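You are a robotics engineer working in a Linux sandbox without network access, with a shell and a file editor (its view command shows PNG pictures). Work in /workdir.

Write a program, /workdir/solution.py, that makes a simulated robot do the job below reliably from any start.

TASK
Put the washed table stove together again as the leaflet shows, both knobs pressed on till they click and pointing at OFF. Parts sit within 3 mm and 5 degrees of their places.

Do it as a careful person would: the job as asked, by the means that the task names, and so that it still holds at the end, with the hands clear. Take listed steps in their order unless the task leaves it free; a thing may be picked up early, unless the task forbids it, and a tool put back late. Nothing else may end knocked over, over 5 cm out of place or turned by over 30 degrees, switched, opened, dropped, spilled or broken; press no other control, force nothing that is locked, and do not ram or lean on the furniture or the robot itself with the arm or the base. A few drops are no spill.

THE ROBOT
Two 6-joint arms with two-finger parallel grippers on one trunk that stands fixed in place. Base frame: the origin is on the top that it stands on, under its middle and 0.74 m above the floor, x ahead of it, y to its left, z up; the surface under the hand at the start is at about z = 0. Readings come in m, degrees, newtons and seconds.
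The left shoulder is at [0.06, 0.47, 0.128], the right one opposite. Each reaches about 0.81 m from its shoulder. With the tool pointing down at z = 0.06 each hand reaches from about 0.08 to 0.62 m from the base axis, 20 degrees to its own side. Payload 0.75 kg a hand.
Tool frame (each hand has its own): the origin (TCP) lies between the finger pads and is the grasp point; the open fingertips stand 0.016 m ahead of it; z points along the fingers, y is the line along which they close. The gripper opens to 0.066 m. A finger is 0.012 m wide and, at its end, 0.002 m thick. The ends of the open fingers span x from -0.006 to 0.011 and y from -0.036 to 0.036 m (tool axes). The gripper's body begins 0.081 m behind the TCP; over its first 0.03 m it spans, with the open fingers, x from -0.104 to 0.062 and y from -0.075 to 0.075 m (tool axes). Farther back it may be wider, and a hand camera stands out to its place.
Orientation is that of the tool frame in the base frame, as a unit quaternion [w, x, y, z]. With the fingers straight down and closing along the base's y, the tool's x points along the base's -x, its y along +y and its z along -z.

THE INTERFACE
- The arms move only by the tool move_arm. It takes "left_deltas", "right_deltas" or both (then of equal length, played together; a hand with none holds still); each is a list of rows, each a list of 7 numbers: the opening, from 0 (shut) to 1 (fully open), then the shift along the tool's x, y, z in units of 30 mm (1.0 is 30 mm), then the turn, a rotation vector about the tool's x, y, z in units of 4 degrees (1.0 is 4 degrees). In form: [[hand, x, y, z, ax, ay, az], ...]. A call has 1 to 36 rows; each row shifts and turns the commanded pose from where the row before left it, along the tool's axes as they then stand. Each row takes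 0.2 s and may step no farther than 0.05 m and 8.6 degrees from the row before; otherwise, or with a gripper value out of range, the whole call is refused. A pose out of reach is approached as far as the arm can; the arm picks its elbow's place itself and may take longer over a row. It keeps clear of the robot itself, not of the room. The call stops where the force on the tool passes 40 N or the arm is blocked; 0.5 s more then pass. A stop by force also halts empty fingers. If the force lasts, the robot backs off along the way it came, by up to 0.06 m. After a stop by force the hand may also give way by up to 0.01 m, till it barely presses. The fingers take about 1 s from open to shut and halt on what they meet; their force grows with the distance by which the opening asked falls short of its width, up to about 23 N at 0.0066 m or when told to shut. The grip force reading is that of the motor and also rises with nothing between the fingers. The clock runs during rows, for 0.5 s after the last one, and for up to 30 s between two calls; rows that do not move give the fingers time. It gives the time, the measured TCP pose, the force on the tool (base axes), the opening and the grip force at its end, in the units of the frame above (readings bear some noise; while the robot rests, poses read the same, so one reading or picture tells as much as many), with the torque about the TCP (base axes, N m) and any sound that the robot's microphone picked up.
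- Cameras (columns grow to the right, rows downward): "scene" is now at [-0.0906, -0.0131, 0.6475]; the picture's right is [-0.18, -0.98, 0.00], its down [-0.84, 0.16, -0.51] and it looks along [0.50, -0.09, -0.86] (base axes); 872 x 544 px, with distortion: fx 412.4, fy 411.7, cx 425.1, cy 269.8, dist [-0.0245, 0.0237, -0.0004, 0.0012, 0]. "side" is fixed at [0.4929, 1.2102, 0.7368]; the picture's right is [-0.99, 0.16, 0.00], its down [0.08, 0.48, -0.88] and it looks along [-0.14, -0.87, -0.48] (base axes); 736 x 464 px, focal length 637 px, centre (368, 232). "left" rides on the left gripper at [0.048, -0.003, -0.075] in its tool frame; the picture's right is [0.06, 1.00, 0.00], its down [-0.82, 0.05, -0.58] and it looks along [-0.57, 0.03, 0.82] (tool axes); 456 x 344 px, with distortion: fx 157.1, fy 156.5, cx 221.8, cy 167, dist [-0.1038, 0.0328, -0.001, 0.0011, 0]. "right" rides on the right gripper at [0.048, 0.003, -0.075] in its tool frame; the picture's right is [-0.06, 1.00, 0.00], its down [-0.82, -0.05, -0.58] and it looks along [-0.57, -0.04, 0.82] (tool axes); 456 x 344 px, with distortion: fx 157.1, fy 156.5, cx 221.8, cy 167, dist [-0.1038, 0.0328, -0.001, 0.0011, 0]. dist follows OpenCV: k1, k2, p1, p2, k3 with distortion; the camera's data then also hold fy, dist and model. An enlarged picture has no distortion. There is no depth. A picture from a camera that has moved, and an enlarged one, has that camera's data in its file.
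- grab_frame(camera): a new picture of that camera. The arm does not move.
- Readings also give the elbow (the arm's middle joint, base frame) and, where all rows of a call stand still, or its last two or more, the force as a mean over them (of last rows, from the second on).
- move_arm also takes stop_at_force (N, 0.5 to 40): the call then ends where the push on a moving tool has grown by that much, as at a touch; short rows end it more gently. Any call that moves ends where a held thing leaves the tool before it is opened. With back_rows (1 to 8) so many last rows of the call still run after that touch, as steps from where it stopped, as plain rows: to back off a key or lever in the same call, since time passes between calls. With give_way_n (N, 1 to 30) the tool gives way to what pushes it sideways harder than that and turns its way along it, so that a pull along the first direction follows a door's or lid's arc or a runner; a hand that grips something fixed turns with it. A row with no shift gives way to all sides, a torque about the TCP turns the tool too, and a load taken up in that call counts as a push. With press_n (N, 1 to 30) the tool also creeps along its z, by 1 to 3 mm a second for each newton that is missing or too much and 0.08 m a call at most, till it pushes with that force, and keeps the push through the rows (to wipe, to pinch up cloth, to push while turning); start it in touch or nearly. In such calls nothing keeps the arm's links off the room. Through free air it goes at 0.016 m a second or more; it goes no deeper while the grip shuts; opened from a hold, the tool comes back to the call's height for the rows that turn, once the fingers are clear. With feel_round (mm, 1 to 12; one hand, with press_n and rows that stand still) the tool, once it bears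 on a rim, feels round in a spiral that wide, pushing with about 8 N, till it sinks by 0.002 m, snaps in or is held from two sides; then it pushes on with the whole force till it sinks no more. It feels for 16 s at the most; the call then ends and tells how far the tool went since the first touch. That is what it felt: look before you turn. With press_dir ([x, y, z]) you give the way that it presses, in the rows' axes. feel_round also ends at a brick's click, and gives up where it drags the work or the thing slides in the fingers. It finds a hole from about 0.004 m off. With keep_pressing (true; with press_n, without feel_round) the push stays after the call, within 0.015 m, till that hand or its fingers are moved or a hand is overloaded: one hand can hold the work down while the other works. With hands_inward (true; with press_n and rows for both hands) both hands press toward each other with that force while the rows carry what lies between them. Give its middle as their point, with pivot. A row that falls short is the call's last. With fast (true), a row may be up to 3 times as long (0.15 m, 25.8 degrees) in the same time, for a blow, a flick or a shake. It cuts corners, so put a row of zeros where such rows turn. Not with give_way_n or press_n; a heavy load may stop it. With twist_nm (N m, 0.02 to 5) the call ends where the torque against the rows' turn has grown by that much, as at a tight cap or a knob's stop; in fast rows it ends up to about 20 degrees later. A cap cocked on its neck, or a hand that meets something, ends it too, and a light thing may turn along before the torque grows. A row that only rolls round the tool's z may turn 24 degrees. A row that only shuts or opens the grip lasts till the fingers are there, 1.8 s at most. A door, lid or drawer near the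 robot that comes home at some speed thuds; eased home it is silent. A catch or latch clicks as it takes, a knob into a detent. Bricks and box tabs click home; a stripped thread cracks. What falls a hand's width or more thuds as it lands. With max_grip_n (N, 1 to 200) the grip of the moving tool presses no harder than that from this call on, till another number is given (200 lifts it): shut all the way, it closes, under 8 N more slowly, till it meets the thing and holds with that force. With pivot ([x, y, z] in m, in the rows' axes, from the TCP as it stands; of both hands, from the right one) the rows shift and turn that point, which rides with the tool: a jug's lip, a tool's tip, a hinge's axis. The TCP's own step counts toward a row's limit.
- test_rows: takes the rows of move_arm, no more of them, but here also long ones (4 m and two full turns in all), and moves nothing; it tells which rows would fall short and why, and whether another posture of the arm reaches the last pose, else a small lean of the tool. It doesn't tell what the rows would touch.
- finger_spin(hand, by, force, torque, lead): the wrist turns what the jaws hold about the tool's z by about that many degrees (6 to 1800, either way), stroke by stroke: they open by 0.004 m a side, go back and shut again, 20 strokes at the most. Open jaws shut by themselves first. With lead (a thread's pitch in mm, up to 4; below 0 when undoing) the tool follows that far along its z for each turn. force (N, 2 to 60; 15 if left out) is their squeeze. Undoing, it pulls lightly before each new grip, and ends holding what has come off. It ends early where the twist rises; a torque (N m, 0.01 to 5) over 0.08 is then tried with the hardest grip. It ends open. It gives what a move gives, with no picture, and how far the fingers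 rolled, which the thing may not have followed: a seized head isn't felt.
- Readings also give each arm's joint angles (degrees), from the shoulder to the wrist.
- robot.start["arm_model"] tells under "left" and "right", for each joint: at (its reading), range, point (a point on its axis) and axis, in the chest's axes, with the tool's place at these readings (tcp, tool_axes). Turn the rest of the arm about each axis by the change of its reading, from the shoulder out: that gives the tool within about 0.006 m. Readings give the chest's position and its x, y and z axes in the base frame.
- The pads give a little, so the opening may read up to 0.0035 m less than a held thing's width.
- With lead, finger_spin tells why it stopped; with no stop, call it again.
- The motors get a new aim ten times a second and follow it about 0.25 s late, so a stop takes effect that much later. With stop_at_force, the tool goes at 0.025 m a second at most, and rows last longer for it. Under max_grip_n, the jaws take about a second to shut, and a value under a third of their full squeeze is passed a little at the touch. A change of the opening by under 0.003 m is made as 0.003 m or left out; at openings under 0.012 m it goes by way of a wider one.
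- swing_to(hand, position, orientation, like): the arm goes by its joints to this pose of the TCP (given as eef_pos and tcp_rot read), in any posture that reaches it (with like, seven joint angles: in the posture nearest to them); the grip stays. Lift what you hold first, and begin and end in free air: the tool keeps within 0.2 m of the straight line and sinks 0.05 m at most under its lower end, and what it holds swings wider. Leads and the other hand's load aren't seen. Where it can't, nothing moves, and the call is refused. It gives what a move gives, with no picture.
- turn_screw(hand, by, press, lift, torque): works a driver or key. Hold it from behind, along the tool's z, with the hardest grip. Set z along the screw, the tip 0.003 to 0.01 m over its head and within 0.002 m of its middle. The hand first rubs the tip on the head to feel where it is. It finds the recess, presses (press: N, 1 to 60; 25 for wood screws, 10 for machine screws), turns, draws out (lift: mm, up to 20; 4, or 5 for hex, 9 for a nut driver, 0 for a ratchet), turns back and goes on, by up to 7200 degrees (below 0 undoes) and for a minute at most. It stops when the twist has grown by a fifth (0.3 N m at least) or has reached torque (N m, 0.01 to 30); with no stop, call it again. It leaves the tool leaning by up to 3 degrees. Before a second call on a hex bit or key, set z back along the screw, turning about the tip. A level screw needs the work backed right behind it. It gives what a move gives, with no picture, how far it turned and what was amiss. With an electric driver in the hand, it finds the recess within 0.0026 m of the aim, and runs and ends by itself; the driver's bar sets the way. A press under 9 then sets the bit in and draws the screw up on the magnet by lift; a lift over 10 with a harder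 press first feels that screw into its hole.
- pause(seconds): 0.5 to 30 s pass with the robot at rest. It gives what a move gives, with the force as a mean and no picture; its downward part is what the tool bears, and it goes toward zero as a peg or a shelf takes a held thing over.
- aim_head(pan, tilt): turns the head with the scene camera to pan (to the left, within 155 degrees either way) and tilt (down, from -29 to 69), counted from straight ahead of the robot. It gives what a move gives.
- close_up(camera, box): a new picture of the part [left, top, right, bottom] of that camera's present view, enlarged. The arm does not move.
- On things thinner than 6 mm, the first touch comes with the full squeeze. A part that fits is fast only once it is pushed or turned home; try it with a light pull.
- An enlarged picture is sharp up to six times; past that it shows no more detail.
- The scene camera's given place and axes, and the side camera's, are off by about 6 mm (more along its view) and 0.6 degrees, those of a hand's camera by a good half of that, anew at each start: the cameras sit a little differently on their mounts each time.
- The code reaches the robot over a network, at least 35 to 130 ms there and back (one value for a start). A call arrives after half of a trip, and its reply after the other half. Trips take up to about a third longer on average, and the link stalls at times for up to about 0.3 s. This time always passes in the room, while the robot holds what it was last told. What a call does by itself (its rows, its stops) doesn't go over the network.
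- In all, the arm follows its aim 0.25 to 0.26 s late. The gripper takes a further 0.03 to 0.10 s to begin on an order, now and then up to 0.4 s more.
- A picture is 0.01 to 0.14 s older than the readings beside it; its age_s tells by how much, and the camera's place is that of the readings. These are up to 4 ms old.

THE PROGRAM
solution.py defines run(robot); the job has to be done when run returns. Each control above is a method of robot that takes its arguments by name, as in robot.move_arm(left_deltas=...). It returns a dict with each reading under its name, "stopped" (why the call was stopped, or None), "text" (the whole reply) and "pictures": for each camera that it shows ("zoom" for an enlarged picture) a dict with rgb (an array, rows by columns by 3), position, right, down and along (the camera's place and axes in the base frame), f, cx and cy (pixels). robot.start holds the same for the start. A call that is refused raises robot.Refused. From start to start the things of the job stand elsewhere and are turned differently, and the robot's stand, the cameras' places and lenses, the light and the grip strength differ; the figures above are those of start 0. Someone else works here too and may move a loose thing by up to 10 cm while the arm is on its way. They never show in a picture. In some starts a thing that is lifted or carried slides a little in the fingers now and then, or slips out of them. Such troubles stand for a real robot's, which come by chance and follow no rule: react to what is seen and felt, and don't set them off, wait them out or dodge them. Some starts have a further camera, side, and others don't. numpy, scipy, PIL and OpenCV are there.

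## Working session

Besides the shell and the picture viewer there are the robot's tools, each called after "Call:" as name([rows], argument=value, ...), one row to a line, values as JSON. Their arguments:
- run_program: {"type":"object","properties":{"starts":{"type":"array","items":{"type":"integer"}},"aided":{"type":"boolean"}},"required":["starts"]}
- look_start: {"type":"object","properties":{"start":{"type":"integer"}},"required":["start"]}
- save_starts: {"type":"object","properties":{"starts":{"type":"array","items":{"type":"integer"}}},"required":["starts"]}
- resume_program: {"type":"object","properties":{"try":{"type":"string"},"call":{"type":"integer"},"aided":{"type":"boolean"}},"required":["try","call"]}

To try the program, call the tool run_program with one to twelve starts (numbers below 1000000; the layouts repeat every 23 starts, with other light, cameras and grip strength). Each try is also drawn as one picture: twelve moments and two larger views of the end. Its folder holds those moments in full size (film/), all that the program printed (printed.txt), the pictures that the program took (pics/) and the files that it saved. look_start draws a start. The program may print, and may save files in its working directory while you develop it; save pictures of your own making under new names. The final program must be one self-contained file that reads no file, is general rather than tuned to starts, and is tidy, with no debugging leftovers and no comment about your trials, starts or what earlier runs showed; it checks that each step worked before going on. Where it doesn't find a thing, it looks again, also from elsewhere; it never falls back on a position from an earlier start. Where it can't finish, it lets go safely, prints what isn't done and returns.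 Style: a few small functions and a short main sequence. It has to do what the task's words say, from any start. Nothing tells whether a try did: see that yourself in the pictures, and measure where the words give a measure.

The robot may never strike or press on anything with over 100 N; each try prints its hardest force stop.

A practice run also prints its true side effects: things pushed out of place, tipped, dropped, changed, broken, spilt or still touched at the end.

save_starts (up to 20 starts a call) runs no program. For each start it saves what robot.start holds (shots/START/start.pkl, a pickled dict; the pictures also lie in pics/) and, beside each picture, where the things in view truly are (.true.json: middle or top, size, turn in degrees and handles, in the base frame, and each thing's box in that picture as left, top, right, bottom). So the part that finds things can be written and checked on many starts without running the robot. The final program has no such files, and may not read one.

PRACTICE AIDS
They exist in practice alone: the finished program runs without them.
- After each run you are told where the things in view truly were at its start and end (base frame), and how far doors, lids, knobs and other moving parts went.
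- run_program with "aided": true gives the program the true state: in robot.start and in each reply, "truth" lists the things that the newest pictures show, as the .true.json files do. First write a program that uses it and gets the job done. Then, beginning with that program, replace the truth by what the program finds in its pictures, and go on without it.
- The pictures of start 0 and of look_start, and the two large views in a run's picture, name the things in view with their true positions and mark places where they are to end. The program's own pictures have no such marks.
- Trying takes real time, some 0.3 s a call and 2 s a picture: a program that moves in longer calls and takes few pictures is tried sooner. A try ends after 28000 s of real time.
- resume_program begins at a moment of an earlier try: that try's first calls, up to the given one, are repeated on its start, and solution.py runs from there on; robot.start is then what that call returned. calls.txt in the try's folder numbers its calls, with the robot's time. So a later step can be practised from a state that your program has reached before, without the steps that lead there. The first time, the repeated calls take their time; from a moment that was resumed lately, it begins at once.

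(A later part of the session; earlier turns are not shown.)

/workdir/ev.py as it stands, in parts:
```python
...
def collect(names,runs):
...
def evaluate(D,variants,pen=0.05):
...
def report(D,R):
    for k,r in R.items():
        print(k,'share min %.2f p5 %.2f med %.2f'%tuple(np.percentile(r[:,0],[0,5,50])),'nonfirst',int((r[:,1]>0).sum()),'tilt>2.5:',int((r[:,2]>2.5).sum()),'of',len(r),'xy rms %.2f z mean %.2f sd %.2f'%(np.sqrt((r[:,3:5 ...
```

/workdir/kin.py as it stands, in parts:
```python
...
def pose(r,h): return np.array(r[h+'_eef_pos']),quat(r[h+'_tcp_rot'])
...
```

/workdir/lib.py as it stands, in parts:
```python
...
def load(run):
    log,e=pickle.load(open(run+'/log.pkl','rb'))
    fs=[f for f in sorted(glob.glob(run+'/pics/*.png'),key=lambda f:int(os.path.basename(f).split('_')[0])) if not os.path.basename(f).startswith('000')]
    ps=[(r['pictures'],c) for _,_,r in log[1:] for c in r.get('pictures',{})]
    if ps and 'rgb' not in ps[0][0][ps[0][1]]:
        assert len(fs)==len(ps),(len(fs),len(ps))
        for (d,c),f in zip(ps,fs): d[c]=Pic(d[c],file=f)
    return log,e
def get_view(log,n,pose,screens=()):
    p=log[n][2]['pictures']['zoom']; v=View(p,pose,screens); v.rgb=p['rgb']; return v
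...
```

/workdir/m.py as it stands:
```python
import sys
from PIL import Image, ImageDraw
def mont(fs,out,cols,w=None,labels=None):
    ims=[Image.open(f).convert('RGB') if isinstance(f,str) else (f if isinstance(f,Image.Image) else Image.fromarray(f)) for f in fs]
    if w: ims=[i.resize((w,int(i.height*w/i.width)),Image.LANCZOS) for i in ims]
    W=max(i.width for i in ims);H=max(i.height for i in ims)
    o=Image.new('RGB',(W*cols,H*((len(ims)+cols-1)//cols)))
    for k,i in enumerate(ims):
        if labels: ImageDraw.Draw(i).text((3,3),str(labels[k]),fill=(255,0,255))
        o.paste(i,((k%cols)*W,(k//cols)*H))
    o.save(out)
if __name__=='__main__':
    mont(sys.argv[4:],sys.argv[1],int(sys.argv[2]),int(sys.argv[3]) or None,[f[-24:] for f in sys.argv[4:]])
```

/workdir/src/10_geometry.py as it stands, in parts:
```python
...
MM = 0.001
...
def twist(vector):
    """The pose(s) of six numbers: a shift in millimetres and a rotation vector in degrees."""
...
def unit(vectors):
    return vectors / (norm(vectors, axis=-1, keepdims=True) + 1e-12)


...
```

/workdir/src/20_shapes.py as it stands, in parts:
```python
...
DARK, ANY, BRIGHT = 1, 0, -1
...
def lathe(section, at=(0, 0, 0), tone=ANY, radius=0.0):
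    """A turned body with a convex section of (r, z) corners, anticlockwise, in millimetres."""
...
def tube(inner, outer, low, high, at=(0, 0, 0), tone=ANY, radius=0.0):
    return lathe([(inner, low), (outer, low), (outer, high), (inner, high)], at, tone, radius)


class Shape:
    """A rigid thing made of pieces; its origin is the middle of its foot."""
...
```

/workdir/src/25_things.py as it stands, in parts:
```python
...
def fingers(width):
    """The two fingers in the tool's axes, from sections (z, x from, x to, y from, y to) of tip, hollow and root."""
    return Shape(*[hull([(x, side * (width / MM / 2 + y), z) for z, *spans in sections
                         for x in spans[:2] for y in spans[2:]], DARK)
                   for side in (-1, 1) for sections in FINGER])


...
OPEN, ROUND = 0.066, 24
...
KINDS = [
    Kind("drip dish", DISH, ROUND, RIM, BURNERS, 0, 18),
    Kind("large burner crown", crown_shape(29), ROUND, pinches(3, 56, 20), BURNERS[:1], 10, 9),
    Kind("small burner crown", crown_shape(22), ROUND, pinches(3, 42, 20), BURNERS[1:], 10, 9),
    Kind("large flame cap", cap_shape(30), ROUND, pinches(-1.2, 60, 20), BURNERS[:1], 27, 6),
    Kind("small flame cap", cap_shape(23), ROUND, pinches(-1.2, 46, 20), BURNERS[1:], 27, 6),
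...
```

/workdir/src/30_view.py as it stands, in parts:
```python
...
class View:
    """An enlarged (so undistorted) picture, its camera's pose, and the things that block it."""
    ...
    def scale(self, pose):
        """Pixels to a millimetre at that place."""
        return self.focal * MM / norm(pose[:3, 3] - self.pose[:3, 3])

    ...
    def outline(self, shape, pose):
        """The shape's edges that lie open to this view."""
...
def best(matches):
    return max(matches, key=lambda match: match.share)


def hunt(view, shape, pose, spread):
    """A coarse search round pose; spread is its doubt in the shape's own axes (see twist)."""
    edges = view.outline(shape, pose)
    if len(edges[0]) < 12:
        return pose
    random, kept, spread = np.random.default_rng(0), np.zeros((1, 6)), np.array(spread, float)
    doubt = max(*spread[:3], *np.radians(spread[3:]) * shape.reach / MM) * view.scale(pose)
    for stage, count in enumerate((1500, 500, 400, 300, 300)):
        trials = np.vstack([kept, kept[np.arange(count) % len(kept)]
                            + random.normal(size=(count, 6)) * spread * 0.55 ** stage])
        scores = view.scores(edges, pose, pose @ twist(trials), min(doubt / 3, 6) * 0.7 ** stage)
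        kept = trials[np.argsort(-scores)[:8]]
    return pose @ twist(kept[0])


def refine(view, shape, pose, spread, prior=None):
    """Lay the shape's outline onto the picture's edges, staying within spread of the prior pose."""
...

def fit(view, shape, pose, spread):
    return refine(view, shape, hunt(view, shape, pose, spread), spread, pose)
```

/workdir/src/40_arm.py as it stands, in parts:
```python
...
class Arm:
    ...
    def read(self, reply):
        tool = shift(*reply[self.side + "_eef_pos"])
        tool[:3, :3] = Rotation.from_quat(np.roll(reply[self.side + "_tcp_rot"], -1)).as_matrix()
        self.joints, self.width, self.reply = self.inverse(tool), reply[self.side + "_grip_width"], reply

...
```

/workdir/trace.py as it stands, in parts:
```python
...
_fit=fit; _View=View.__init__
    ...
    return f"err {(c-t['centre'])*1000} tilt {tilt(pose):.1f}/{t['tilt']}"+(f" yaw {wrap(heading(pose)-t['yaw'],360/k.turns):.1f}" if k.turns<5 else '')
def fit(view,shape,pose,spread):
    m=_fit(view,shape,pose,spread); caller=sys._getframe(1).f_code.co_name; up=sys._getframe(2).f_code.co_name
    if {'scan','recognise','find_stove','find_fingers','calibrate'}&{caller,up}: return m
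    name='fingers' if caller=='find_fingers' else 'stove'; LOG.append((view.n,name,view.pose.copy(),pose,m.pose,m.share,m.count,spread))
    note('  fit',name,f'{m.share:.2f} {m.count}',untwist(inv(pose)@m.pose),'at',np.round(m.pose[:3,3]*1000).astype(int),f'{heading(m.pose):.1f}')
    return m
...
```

View /workdir/v/a.png

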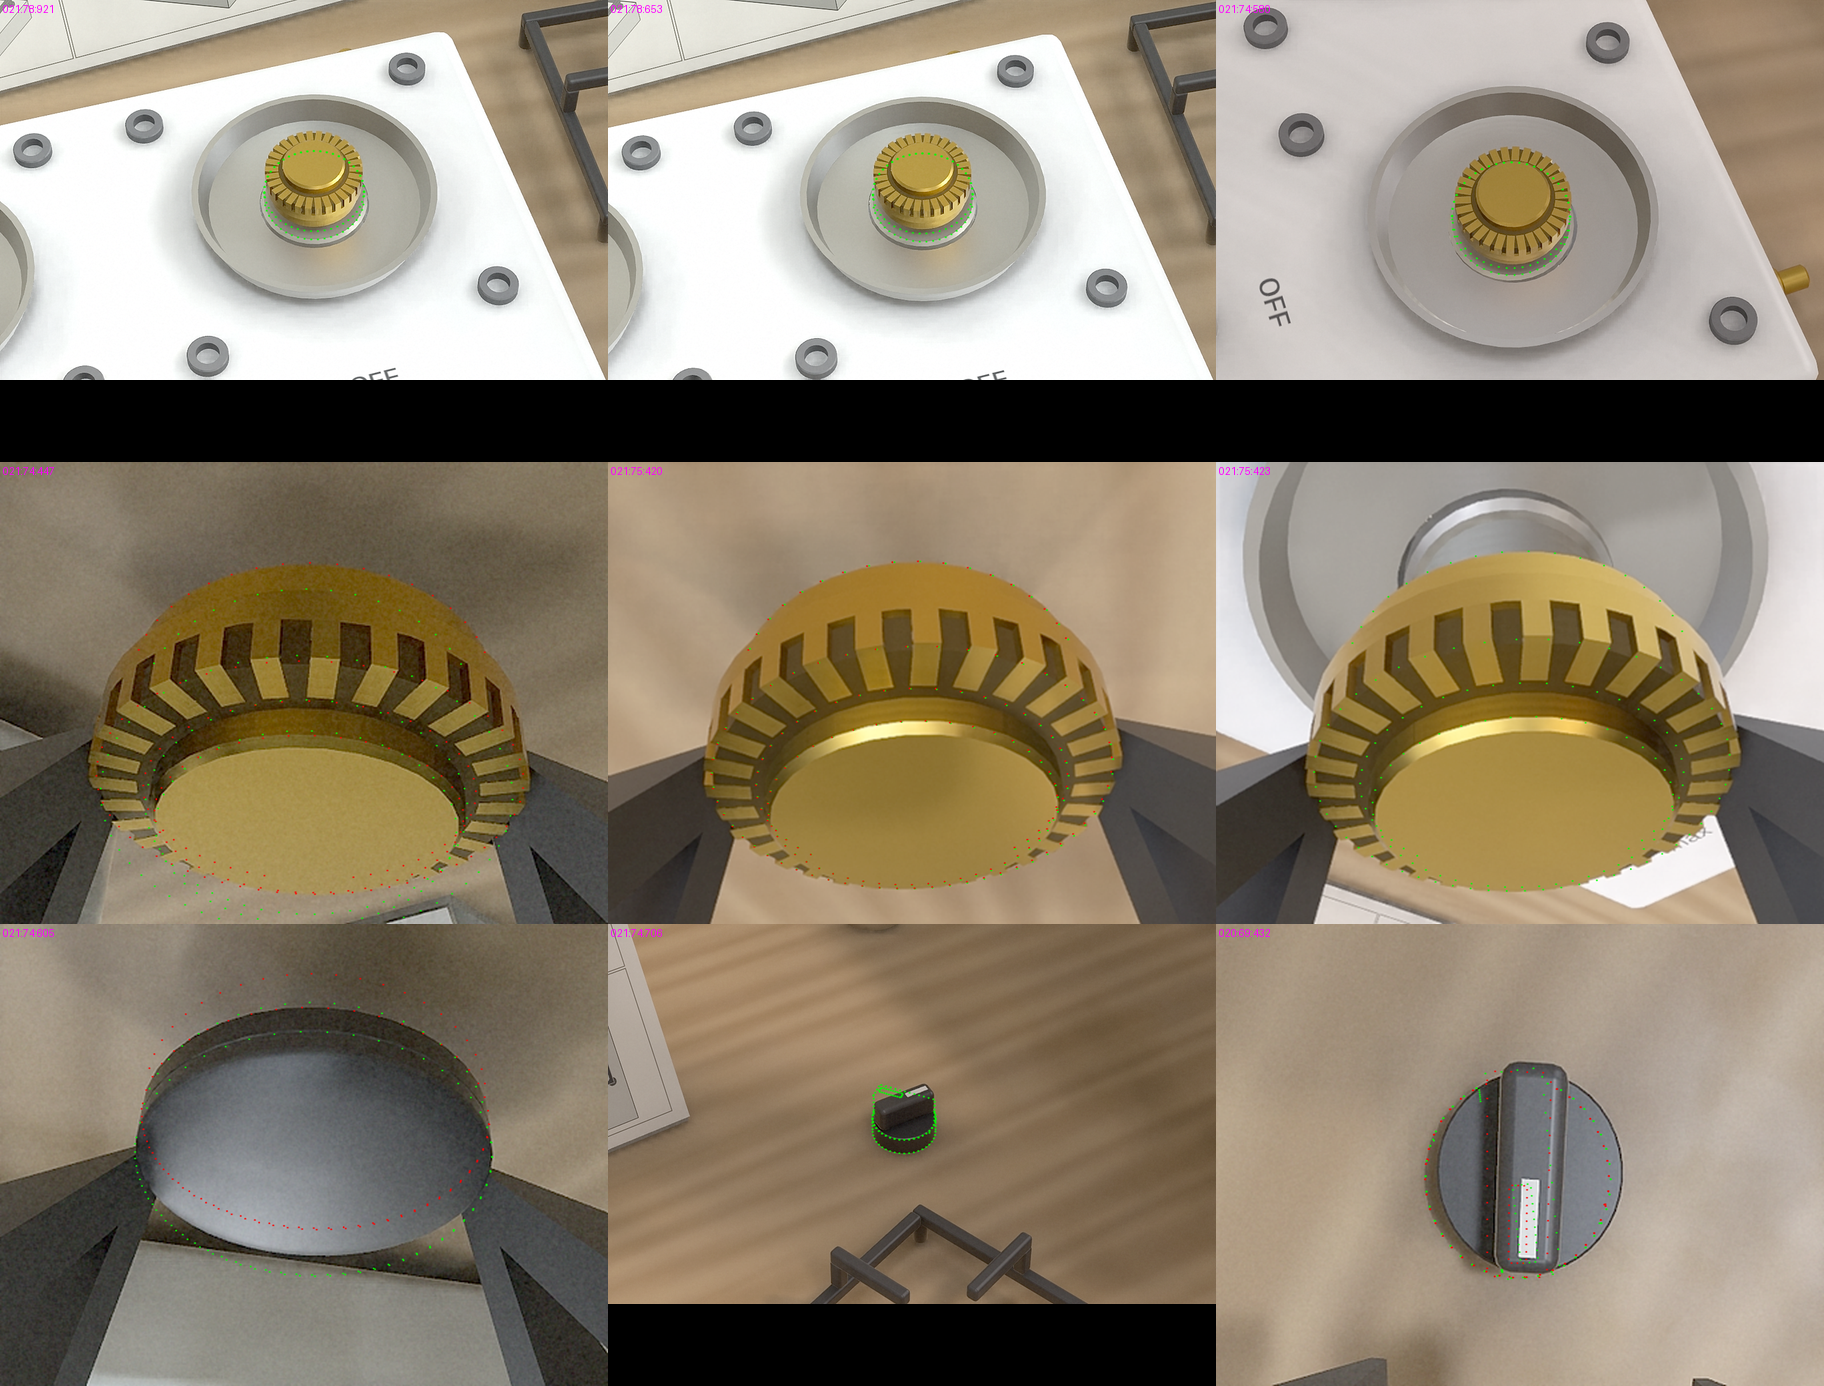

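```bash
cd /workdir && cat > a63.py <<'E'
exec(open('/workdir/ev.py').read())
import time
runs=sorted(glob.glob('runs/018*')+glob.glob('runs/02[01]*'))
D=[d for d in collect([k.name for k in KINDS],runs) if tuple(d['G'][0][1])[:3]==(3,3,1)]
print(len(D)); K={k.name:k for k in KINDS}
def cap(r,a,b): return Shape(lathe([(0,0),(r,0),(r,7.6),(r/2,9.4),(0,10)],tone=a,radius=1),lathe([(0,5),(r-0.1,7),(0,7.1)],tone=b))
SH={k.name:k.shape for k in KINDS}; SH['large flame cap']=cap(30,0,0); SH['small flame cap']=cap(23,0,0)
base=View.edge_map
def dog(c,w):
    def em(self,blur):
        key=('d',c,w,round(2*np.log2(max(blur,1))))
        if key not in self.maps:
            m=base(self,blur).astype(np.float32); self.maps[key]=np.uint8(np.clip(m-c*(cv2.GaussianBlur(m,(0,0),w*max(blur,1))-128),0,255))
        return self.maps[key]
    return em
def hunt2(view,shape,pose,spread,top=6):
    edges=view.outline(shape,pose)
    if len(edges[0])<12: return pose
    random,kept,spread=np.random.default_rng(0),np.zeros((1,6)),np.array(spread,float)
    doubt=max(*spread[:3],*np.radians(spread[3:])*shape.reach/MM)*view.scale(pose)
    for stage,count in enumerate((1500,500,400,300,300)):
        trials=np.vstack([kept,kept[np.arange(count)%len(kept)]+random.normal(size=(count,6))*spread*0.55**stage])
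        scores=view.scores(edges,pose,pose@twist(trials),min(doubt/3,top)*0.7**stage)
        kept=trials[np.argsort(-scores)[:8]]
    return pose@twist(kept[0])
V={'base':(base,6),'top2':(base,2),'dog1,2':(dog(1,2),6),'dog.7,2':(dog(.7,2),6),'dog1,2,t3':(dog(1,2),3)}
R={k:[] for k in V}; rng=np.random.default_rng(0); t=time.time()
for d in D:
    v=View(d['pic'],d['cam'],[(fingers(d['w']),d['tool'])]); shape=SH[d['name']]; kind=K[d['name']]
    p0=d['G'][0][0]; P=[(p0,(3,3,1,.5,.5,4*(kind.turns!=ROUND))),(p0@twist([*rng.normal(size=2)*6,0,0,0,0]),(10,10,1.5,1,1,8*(kind.turns!=ROUND)))]
    for k,(em,top) in V.items():
        View.edge_map=em
        R[k].append([refine(v,shape,hunt2(v,shape,p,s,top),s,p).share for p,s in P])
    if time.time()-t>520: break
R={k:np.array(r) for k,r in R.items()}; top=np.max([r.max(1) for r in R.values()],0); print(len(top))
N=np.array([d['name'].split()[-1] for d in D[:len(top)]])
R['base+top2']=np.maximum(R['base'],R['top2']); R['base+dog']=np.maximum(R['base'],R['dog1,2'])
for k,r in R.items():
    bad=r<top[:,None]-0.15
    print(k,bad.sum(0),'both',bad.all(1).sum(),{str(n):bad[N==n].sum(0).tolist() for n in sorted(set(N))})
E
timeout 575 python3 a63.py
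```

```text
345
345
base [  5  10] both 3 {'bezel': [0, 0], 'cap': [0, 1], 'crown': [0, 0], 'dish': [0, 2], 'knob': [4, 5], 'stand': [1, 2]}
top2 [ 2  1] both 1 {'bezel': [0, 0], 'cap': [0, 0], 'crown': [0, 0], 'dish': [0, 0], 'knob': [2, 1], 'stand': [0, 0]}
dog1,2 [ 2  3] both 1 {'bezel': [0, 0], 'cap': [0, 1], 'crown': [0, 0], 'dish': [0, 0], 'knob': [1, 1], 'stand': [1, 1]}
dog.7,2 [ 2  2] both 1 {'bezel': [0, 0], 'cap': [0, 0], 'crown': [0, 0], 'dish': [0, 0], 'knob': [2, 2], 'stand': [0, 0]}
dog1,2,t3 [ 2  0] both 0 {'bezel': [0, 0], 'cap': [0, 0], 'crown': [0, 0], 'dish': [0, 0], 'knob': [1, 0], 'stand': [1, 0]}
base+top2 [ 2  1] both 1 {'bezel': [0, 0], 'cap': [0, 0], 'crown': [0, 0], 'dish': [0, 0], 'knob': [2, 1], 'stand': [0, 0]}
base+dog [ 2  2] both 1 {'bezel': [0, 0], 'cap': [0, 0], 'crown': [0, 0], 'dish': [0, 0], 'knob': [1, 1], 'stand': [1, 1]}
```

```bash
cd /workdir && grep -h 'END real' runs/020*/printed.txt | tr '\n' ' '; python3 - <<'E'
exec(open('/workdir/lib.py').read())
ims=[]
for r,n in (('021_start75',423),('021_start75',420)):
    log,e=load('runs/'+r); ims.append(log[n][2]['pictures']['zoom']['rgb'])
log,e=load('runs/021_start78')
for n in (86,653):
    im=log[n][2]['pictures']['zoom']['rgb']; h,w=im.shape[:2]; ims.append(im[h//2-120:h//2+100,w//2-150:w//2+150])
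mont(ims,'v/a.png',2,900,[0]*4)
E
```

```text
[491] END real 1418 cpu 132 [579] END real 1569 cpu 140 [1000] END real 2444 cpu 432 [489] END real 1329 cpu 126 [494] END real 1365 cpu 138 [500] END real 1312 cpu 129 [498] END real 1380 cpu 138 [605] END real 1629 cpu 192 [527] END real 1538 cpu 177 [576] END real 1542 cpu 168 [605] END real 1693 cpu 175 [612] END real 1654 cpu 146 
```

View /workdir/v/a.png

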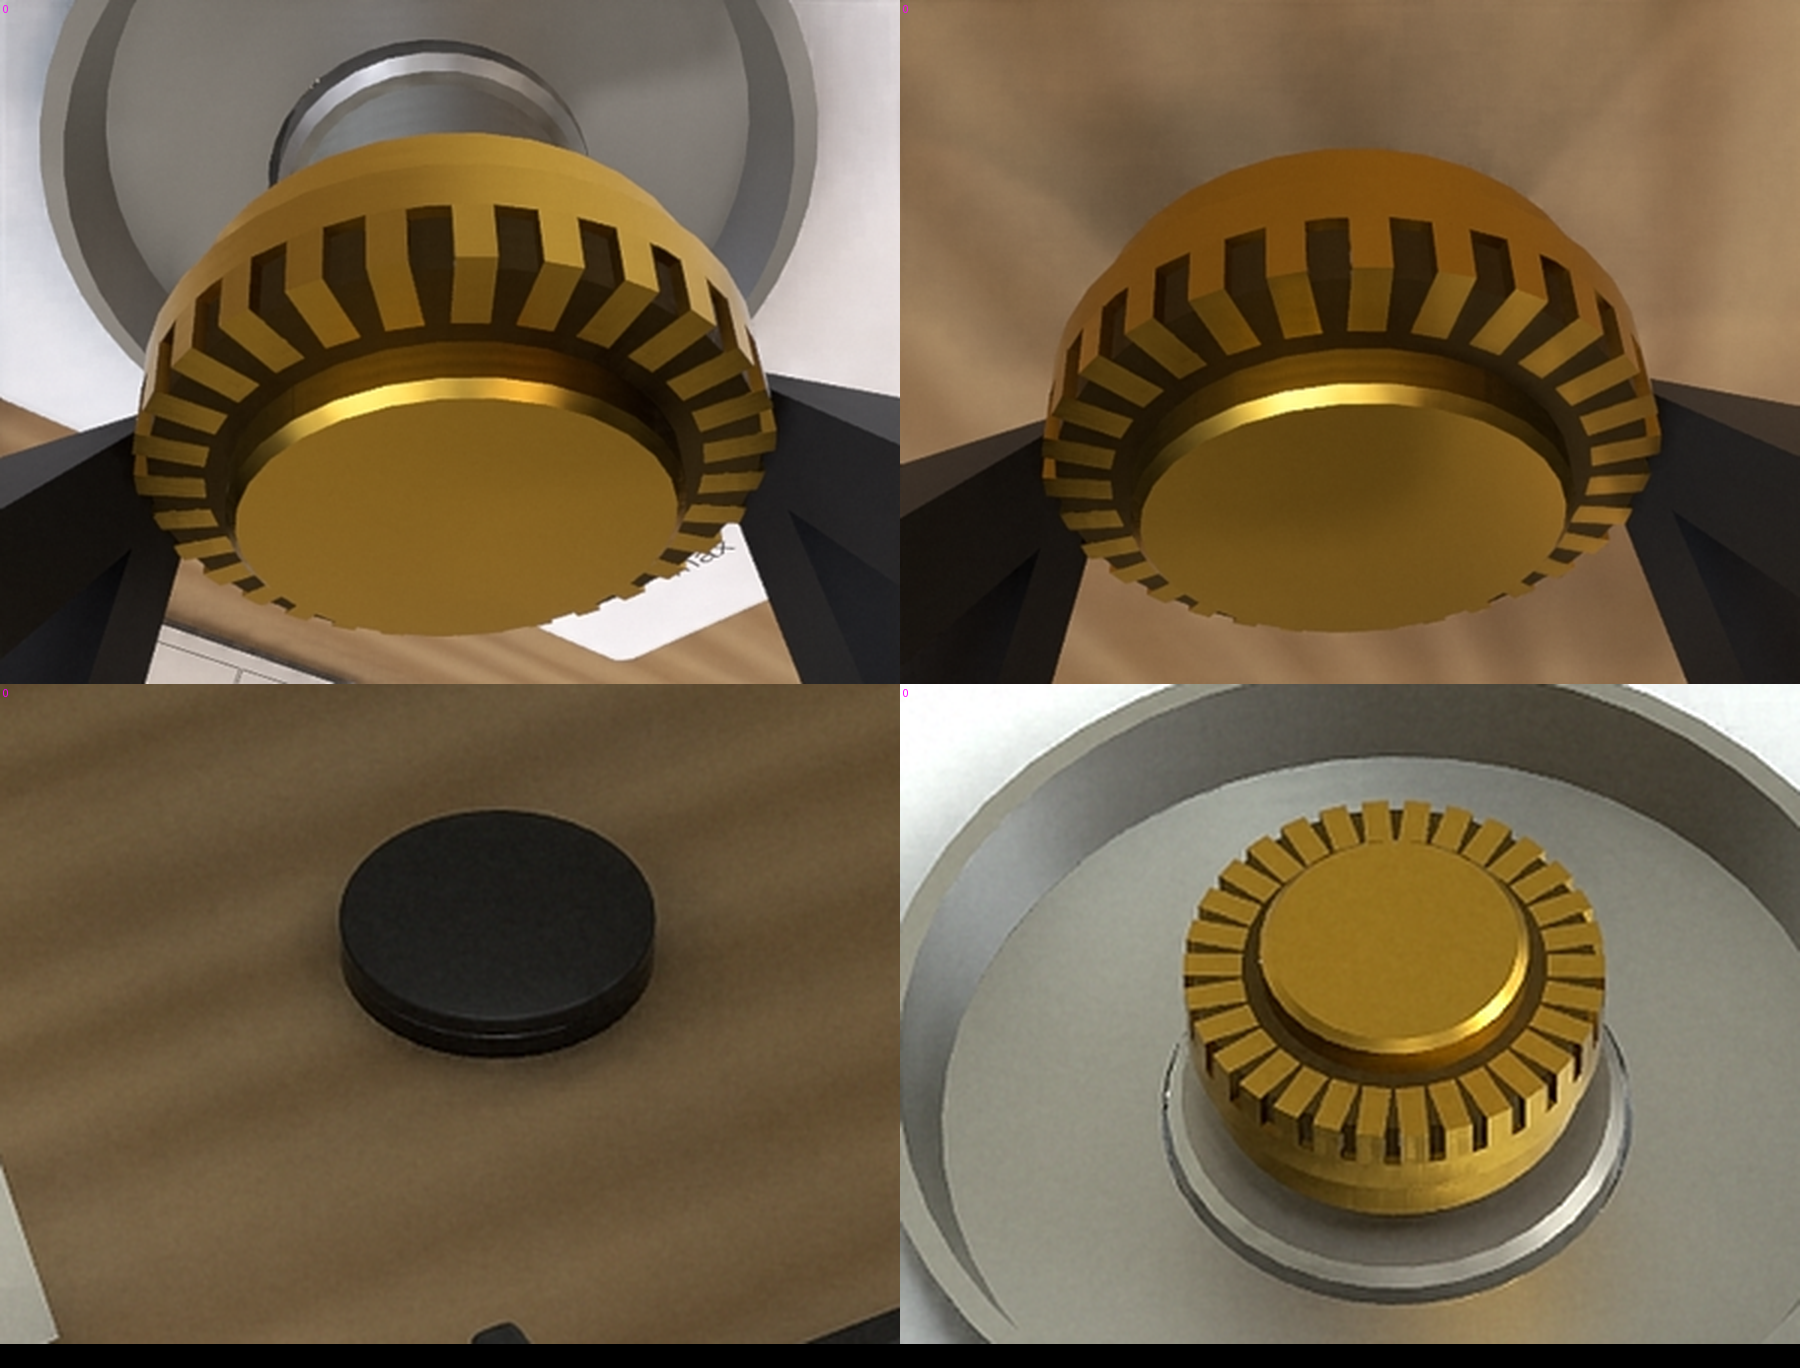

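```bash
cd /workdir && cat > a64.py <<'E'
exec(open('/workdir/ev.py').read())
import time
names=['large burner crown','small burner crown']
runs=sorted(glob.glob('runs/018*')+glob.glob('runs/02[01]*'))
D=collect(names,runs); 
for d in D: d['ang']=np.degrees(np.arccos(unit(d['cam'][:3,3]-d['t']['centre'])[2])); d['dist']=norm(d['cam'][:3,3]-d['t']['centre'])
print(len(D),np.histogram([d['ang'] for d in D],np.arange(0,80,10))[0])
pickle.dump(D,open('crowns.pkl','wb'))
rng=np.random.default_rng(0); S=[]
for lo in range(0,70,10):
    c=[d for d in D if lo<=d['ang']<lo+10]; S+=[c[i] for i in rng.permutation(len(c))[:6]]
def crown(r,p):
    a,h2,b,h3,e,h4,c,h5=p
    return Shape(tube(0,r-a,0,h2+2),lathe([(0,h2),(r-b,h2),(r-b,h3),(0,h3)]),lathe([(0,h3-.2),(r-e,h3+h4),(0,h3+h4+.1)],tone=DARK),lathe([(0,15),(r-c,h5),(0,h5+1)],tone=BRIGHT))
RR={names[0]:29,names[1]:22}
for d in S:
    d['v']=View(d['pic'],d['cam'],[(fingers(d['w']),d['tool'])]); k=[k for k in KINDS if k.name==d['name']][0]
    d['p']=fit(d['v'],k.shape,d['G'][0][0],(1.5,1.5,1.5,.5,.5,0)).pose; d['old']=refine(d['v'],k.shape,d['p'],(1.5,1.5,1.5,.7,.7,0)).share
print(len(S),'old',np.mean([d['old'] for d in S]),np.min([d['old'] for d in S]))
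def ev(p,re=False):
    sh={n:crown(r,p) for n,r in RR.items()}; out=[]
    for d in S:
        if re: d['p']=fit(d['v'],sh[d['name']],d['G'][0][0],(1.5,1.5,1.5,.5,.5,0)).pose
        out.append(refine(d['v'],sh[d['name']],d['p'],(1.5,1.5,1.5,.7,.7,0)).share)
    return np.array(out)
p=np.array([3,7,0,17,6.1,.1,8.5,21.5]); t=time.time()
for step in (1,.6,.4,.25,.2):
    cur=ev(p,True).mean()
    for i in (0,1,2,3,4,6,7):
        for s in (step,-step):
            moved=False
            while True:
                q=p.copy(); q[i]+=s*(2 if i==1 else 1); v=ev(q).mean()
                if v<=cur+1e-3: break
                p,cur,moved=q,v,True
            if moved: break
    print(step,p.round(2).tolist(),round(cur,3),round(time.time()-t),flush=True)
o=ev(p,True)
for d,s in zip(S,o): print(d['name'][0],round(d['ang']),round(d['dist']*1000),f"{d['old']:.2f} {s:.2f}",((d['p'][2,3]-d['t']['foot_top_z'][0])*1000).round(1),end=' | ')
E
timeout 575 python3 a64.py
```

```text
366 [ 113  115   79   23   22   14    0]
36 old 0.6601987672171664 0.34459459459459457
1 [3.0, 7.0, 0.0, 16.0, 6.1, 0.1, 8.5, 21.5] 0.556 6
0.6 [3.0, 7.0, 0.0, 16.6, 6.1, 0.1, 9.1, 20.9] 0.634 12
0.4 [3.0, 7.8, 0.0, 16.6, 6.1, 0.1, 9.1, 21.3] 0.611 18
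0.25 [3.25, 7.8, 0.0, 16.85, 6.1, 0.1, 9.1, 21.3] 0.629 24
0.2 [3.25, 7.8, 0.2, 16.85, 6.1, 0.1, 9.1, 21.3] 0.629 30
l 3 208 0.65 0.77 1.2 | s 3 208 0.83 0.91 1.5 | s 3 205 0.87 0.93 2.6 | l 4 155 0.74 0.74 1.3 | s 4 148 0.87 0.35 5.1 | l 4 145 0.75 0.71 0.7 | s 14 105 0.82 0.80 1.9 | s 13 97 0.83 0.69 1.8 | s 19 146 0.87 0.64 1.9 | s 17 96 0.78 0.83 1.7 | s 14 94 0.83 0.30 1.7 | l 10 156 0.72 0.76 1.5 | s 29 95 0.70 0.32 3.8 | s 23 119 0.78 0.87 1.1 | s 26 90 0.74 0.62 1.4 | s 28 95 0.76 0.68 1.5 | s 27 87 0.80 0.66 1.1 | l 23 115 0.66 0.32 2.6 | l 31 91 0.60 0.42 -0.3 | s 40 216 0.66 0.70 4.0 | s 33 93 0.68 0.67 1.0 | l 37 118 0.55 0.69 1.3 | l 31 98 0.50 0.69 0.6 | l 32 152 0.69 0.34 3.9 | l 42 97 0.54 0.58 2.7 | l 41 151 0.61 0.41 2.2 | l 44 96 0.50 0.54 1.0 | l 41 92 0.50 0.56 1.0 | l 42 96 0.52 0.61 0.3 | l 48 114 0.52 0.51 0.3 | l 58 93 0.39 0.65 0.9 | l 52 95 0.34 0.59 0.7 | l 55 98 0.40 0.65 2.0 | l 52 118 0.59 0.69 0.7 | l 53 113 0.56 0.72 0.9 | s 53 96 0.65 0.54 1.5 | 
```

```bash
cd /workdir && python3 - <<'E'
s=open('src/30_view.py').read()
s=s.replace('''def hunt(view, shape, pose, spread):
    """A coarse search round pose; spread is its doubt in the shape's own axes (see twist)."""''','''def hunt(view, shape, pose, spread, blur):
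    """A coarse search round pose; spread is its doubt in the shape's own axes (see twist)."""''')
s=s.replace("min(doubt / 3, 6) * 0.7 ** stage","min(doubt / 3, blur) * 0.7 ** stage")
s=s.replace('''def fit(view, shape, pose, spread):
    return refine(view, shape, hunt(view, shape, pose, spread), spread, pose)''','''def fit(view, shape, pose, spread, blur=6):
    return refine(view, shape, hunt(view, shape, pose, spread, blur), spread, pose)''')
open('src/30_view.py','w').write(s)
s=open('trace.py').read()
s=s.replace("def fit(view,shape,pose,spread):\n    m=_fit(view,shape,pose,spread);","def fit(view,shape,pose,spread,*a):\n    m=_fit(view,shape,pose,spread,*a);")
open('trace.py','w').write(s)
E
cat > a65.py <<'E'
exec(open('/workdir/ev.py').read())
import time
names=['large burner crown','small burner crown']
D=pickle.load(open('crowns.pkl','rb'))
rng=np.random.default_rng(0); S=[]
for lo in range(0,70,10):
    c=[d for d in D if lo<=d['ang']<lo+10]; S+=[c[i] for i in rng.permutation(len(c))[:8]]
def crown(r,p,var):
    a,h2,b,h3,e,h4,c,h5,c2,h6=p
    P=[tube(0,r-a,0,h2+2),lathe([(0,h2),(r-b,h2),(r-b,h3),(0,h3)]),lathe([(0,h3-.2),(r-e,h3+h4),(0,h3+h4+.1)],tone=DARK)]
    if var&1: P.append(lathe([(0,15),(r-c,h5),(0,h5+.1)],tone=BRIGHT))
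    if var&2: P.append(lathe([(0,20),(r-c2,h6),(0,h6+.05)]) if 0 else tube(0,r-c2,19,h6))
    return Shape(*P)
RR={names[0]:29,names[1]:22}; SP=(1.5,1.5,1.5,.5,.5,0)
for d in S: d['v']=View(d['pic'],d['cam'],[(fingers(d['w']),d['tool'])])
def full(d,sh): return best([fit(d['v'],sh,d['G'][0][0],SP,b) for b in (6,1.5)])
def show(tag,M):
    s=np.array([m.share for m in M]); z=np.array([(m.pose[2,3]-d['t']['foot_top_z'][0])*1000 for m,d in zip(M,S)])
    print(tag,'mean %.2f'%s.mean(),np.sort(s)[:6].round(2).tolist(),'by angle',s.reshape(-1,8).mean(1).round(2).tolist(),'z',z.reshape(-1,8).mean(1).round(1).tolist(),'sd %.2f'%z.std(),flush=True)
show('old',[full(d,[k for k in KINDS if k.name==d['name']][0].shape) for d in S])
for var in (1,2,3):
    p=np.array([3,7.5,0,17,6.1,.1,8.3,21,9.3,22])
    def ev(p,re=False):
        sh={n:crown(r,p,var) for n,r in RR.items()}; out=[]
        for d in S:
            if re: d['m']=full(d,sh[d['name']])
            out.append(refine(d['v'],sh[d['name']],d['m'].pose,SP).share)
        return np.mean(out)
    for step in (.6,.4,.25,.2):
        cur=ev(p,True)
        for i in [0,1,2,3,4]+[6,7]*(var&1)+[8,9]*(var>>1):
            for s in (step,-step):
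                moved=False
                while True:
                    q=p.copy(); q[i]+=s*(2 if i==1 else 1); v=ev(q)
                    if v<=cur+1e-3: break
                    p,cur,moved=q,v,True
                if moved: break
    ev(p,True); print(p.round(2).tolist()); show(var,[d['m'] for d in S])
E
timeout 575 python3 a65.py
```

```text
old mean 0.66 [0.34, 0.38, 0.4, 0.4, 0.5, 0.5] by angle [0.76, 0.8, 0.75, 0.6, 0.55, 0.5] z [0.1, 0.2, 0.0, 0.2, -0.0, -0.3] sd 0.69
[3.25, 8.0, 0.0, 17.0, 6.1, 0.1, 8.95, 21.6, 9.3, 22.0]
1 mean 0.63 [0.3, 0.34, 0.34, 0.35, 0.35, 0.36] by angle [0.73, 0.68, 0.57, 0.62, 0.56, 0.62] z [0.9, 0.7, 1.3, 0.7, 0.6, 0.6] sd 0.91
[3.0, 7.5, 0.0, 16.4, 6.1, 0.1, 8.3, 21.0, 9.15, 21.0]
2 mean 0.73 [0.57, 0.59, 0.59, 0.6, 0.62, 0.62] by angle [0.8, 0.82, 0.76, 0.68, 0.62, 0.68] z [1.5, 1.5, 1.2, 1.3, 1.1, 1.2] sd 0.62
[4.0, 8.7, 0.45, 17.5, 6.35, 0.1, 8.3, 21.0, 9.3, 22.0]
3 mean 0.71 [0.57, 0.58, 0.58, 0.59, 0.61, 0.61] by angle [0.82, 0.79, 0.74, 0.67, 0.64, 0.61] z [2.5, 2.1, 1.7, 1.7, 1.3, 0.9] sd 1.01
```

```bash
cd /workdir && cat > a66.py <<'E'
exec(open('/workdir/ev.py').read())
import time
names=['large burner crown','small burner crown']
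D=pickle.load(open('crowns.pkl','rb'))
def crown(r):
    return Shape(tube(0,r-3,0.8,10),tube(0,r,8.3,17.2),lathe([(0,17),(r-6.1,17.3),(0,17.4)],tone=DARK),tube(0,r-9.2,17,21.8))
def crown2(r):
    return Shape(tube(0,r-3,0.8,10),tube(0,r,8.3,17.2),lathe([(0,17),(r-6.1,17.3),(0,17.4)],tone=DARK),tube(0,r-9.2,19,21.8))
RR={names[0]:29,names[1]:22}
V={'old':{k.name:k.shape for k in KINDS},'new':{n:crown(r) for n,r in RR.items()},'new2':{n:crown2(r) for n,r in RR.items()}}
_f=fit
def fit(v,s,p,sp): return best([_f(v,s,p,sp,b) for b in (6,2)])
for d in D: d['G']=d['G'][:3]
t=time.time(); R=evaluate(D,V); print(time.time()-t); report(D,R)
# head views
H={k:[] for k in V}
for run in sorted(glob.glob('runs/02[01]*')):
    log,e=load(run)
    for f in e['fits']:
        if f[1] in names and log[f[0]][1].get('camera')=='scene':
            T=[t for t in log[f[0]][2].get('truth') or [] if t['name']==f[1] and norm(t['centre'][:2]-f[4][:2,3])<0.006 and abs(t['foot_top_z'][0]-f[4][2,3])<0.005]
            if f[4][2,3]>0.03: continue
            v=get_view(log,f[0],f[2])
            for k in V:
                m=fit(v,V[k][f[1]],f[3],(3,3,1,.3,.3,0)); H[k].append((bool(T),f[1]==names[0],m.share))
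for k,h in H.items():
    h=np.array(h)
    for big in (1,0): print(k,big,'true',np.percentile(h[(h[:,0]==1)&(h[:,1]==big),2],[0,10,50]).round(2).tolist(),'false',np.percentile(h[(h[:,0]==0)&(h[:,1]==big),2],[50,90,100]).round(2).tolist())
E
timeout 575 python3 a66.py
```

```text
212.05119705200195
old share min 0.30 p5 0.49 med 0.71 nonfirst 14 tilt>2.5: 0 of 366 xy rms 2.11 z mean 0.00 sd 0.70 []
new share min 0.51 p5 0.60 med 0.74 nonfirst 24 tilt>2.5: 0 of 366 xy rms 2.10 z mean 0.55 sd 0.61 []
new2 share min 0.50 p5 0.59 med 0.74 nonfirst 16 tilt>2.5: 0 of 366 xy rms 2.10 z mean 0.55 sd 0.61 []
old 1 true [0.57, 0.59, 0.63] false [0.25, 0.33, 0.38]
old 0 true [0.66, 0.71, 0.74] false [0.34, 0.42, 0.47]
new 1 true [0.65, 0.67, 0.7] false [0.28, 0.39, 0.44]
new 0 true [0.58, 0.59, 0.68] false [0.38, 0.46, 0.51]
new2 1 true [0.63, 0.69, 0.71] false [0.31, 0.39, 0.44]
new2 0 true [0.62, 0.63, 0.71] false [0.38, 0.45, 0.46]
```

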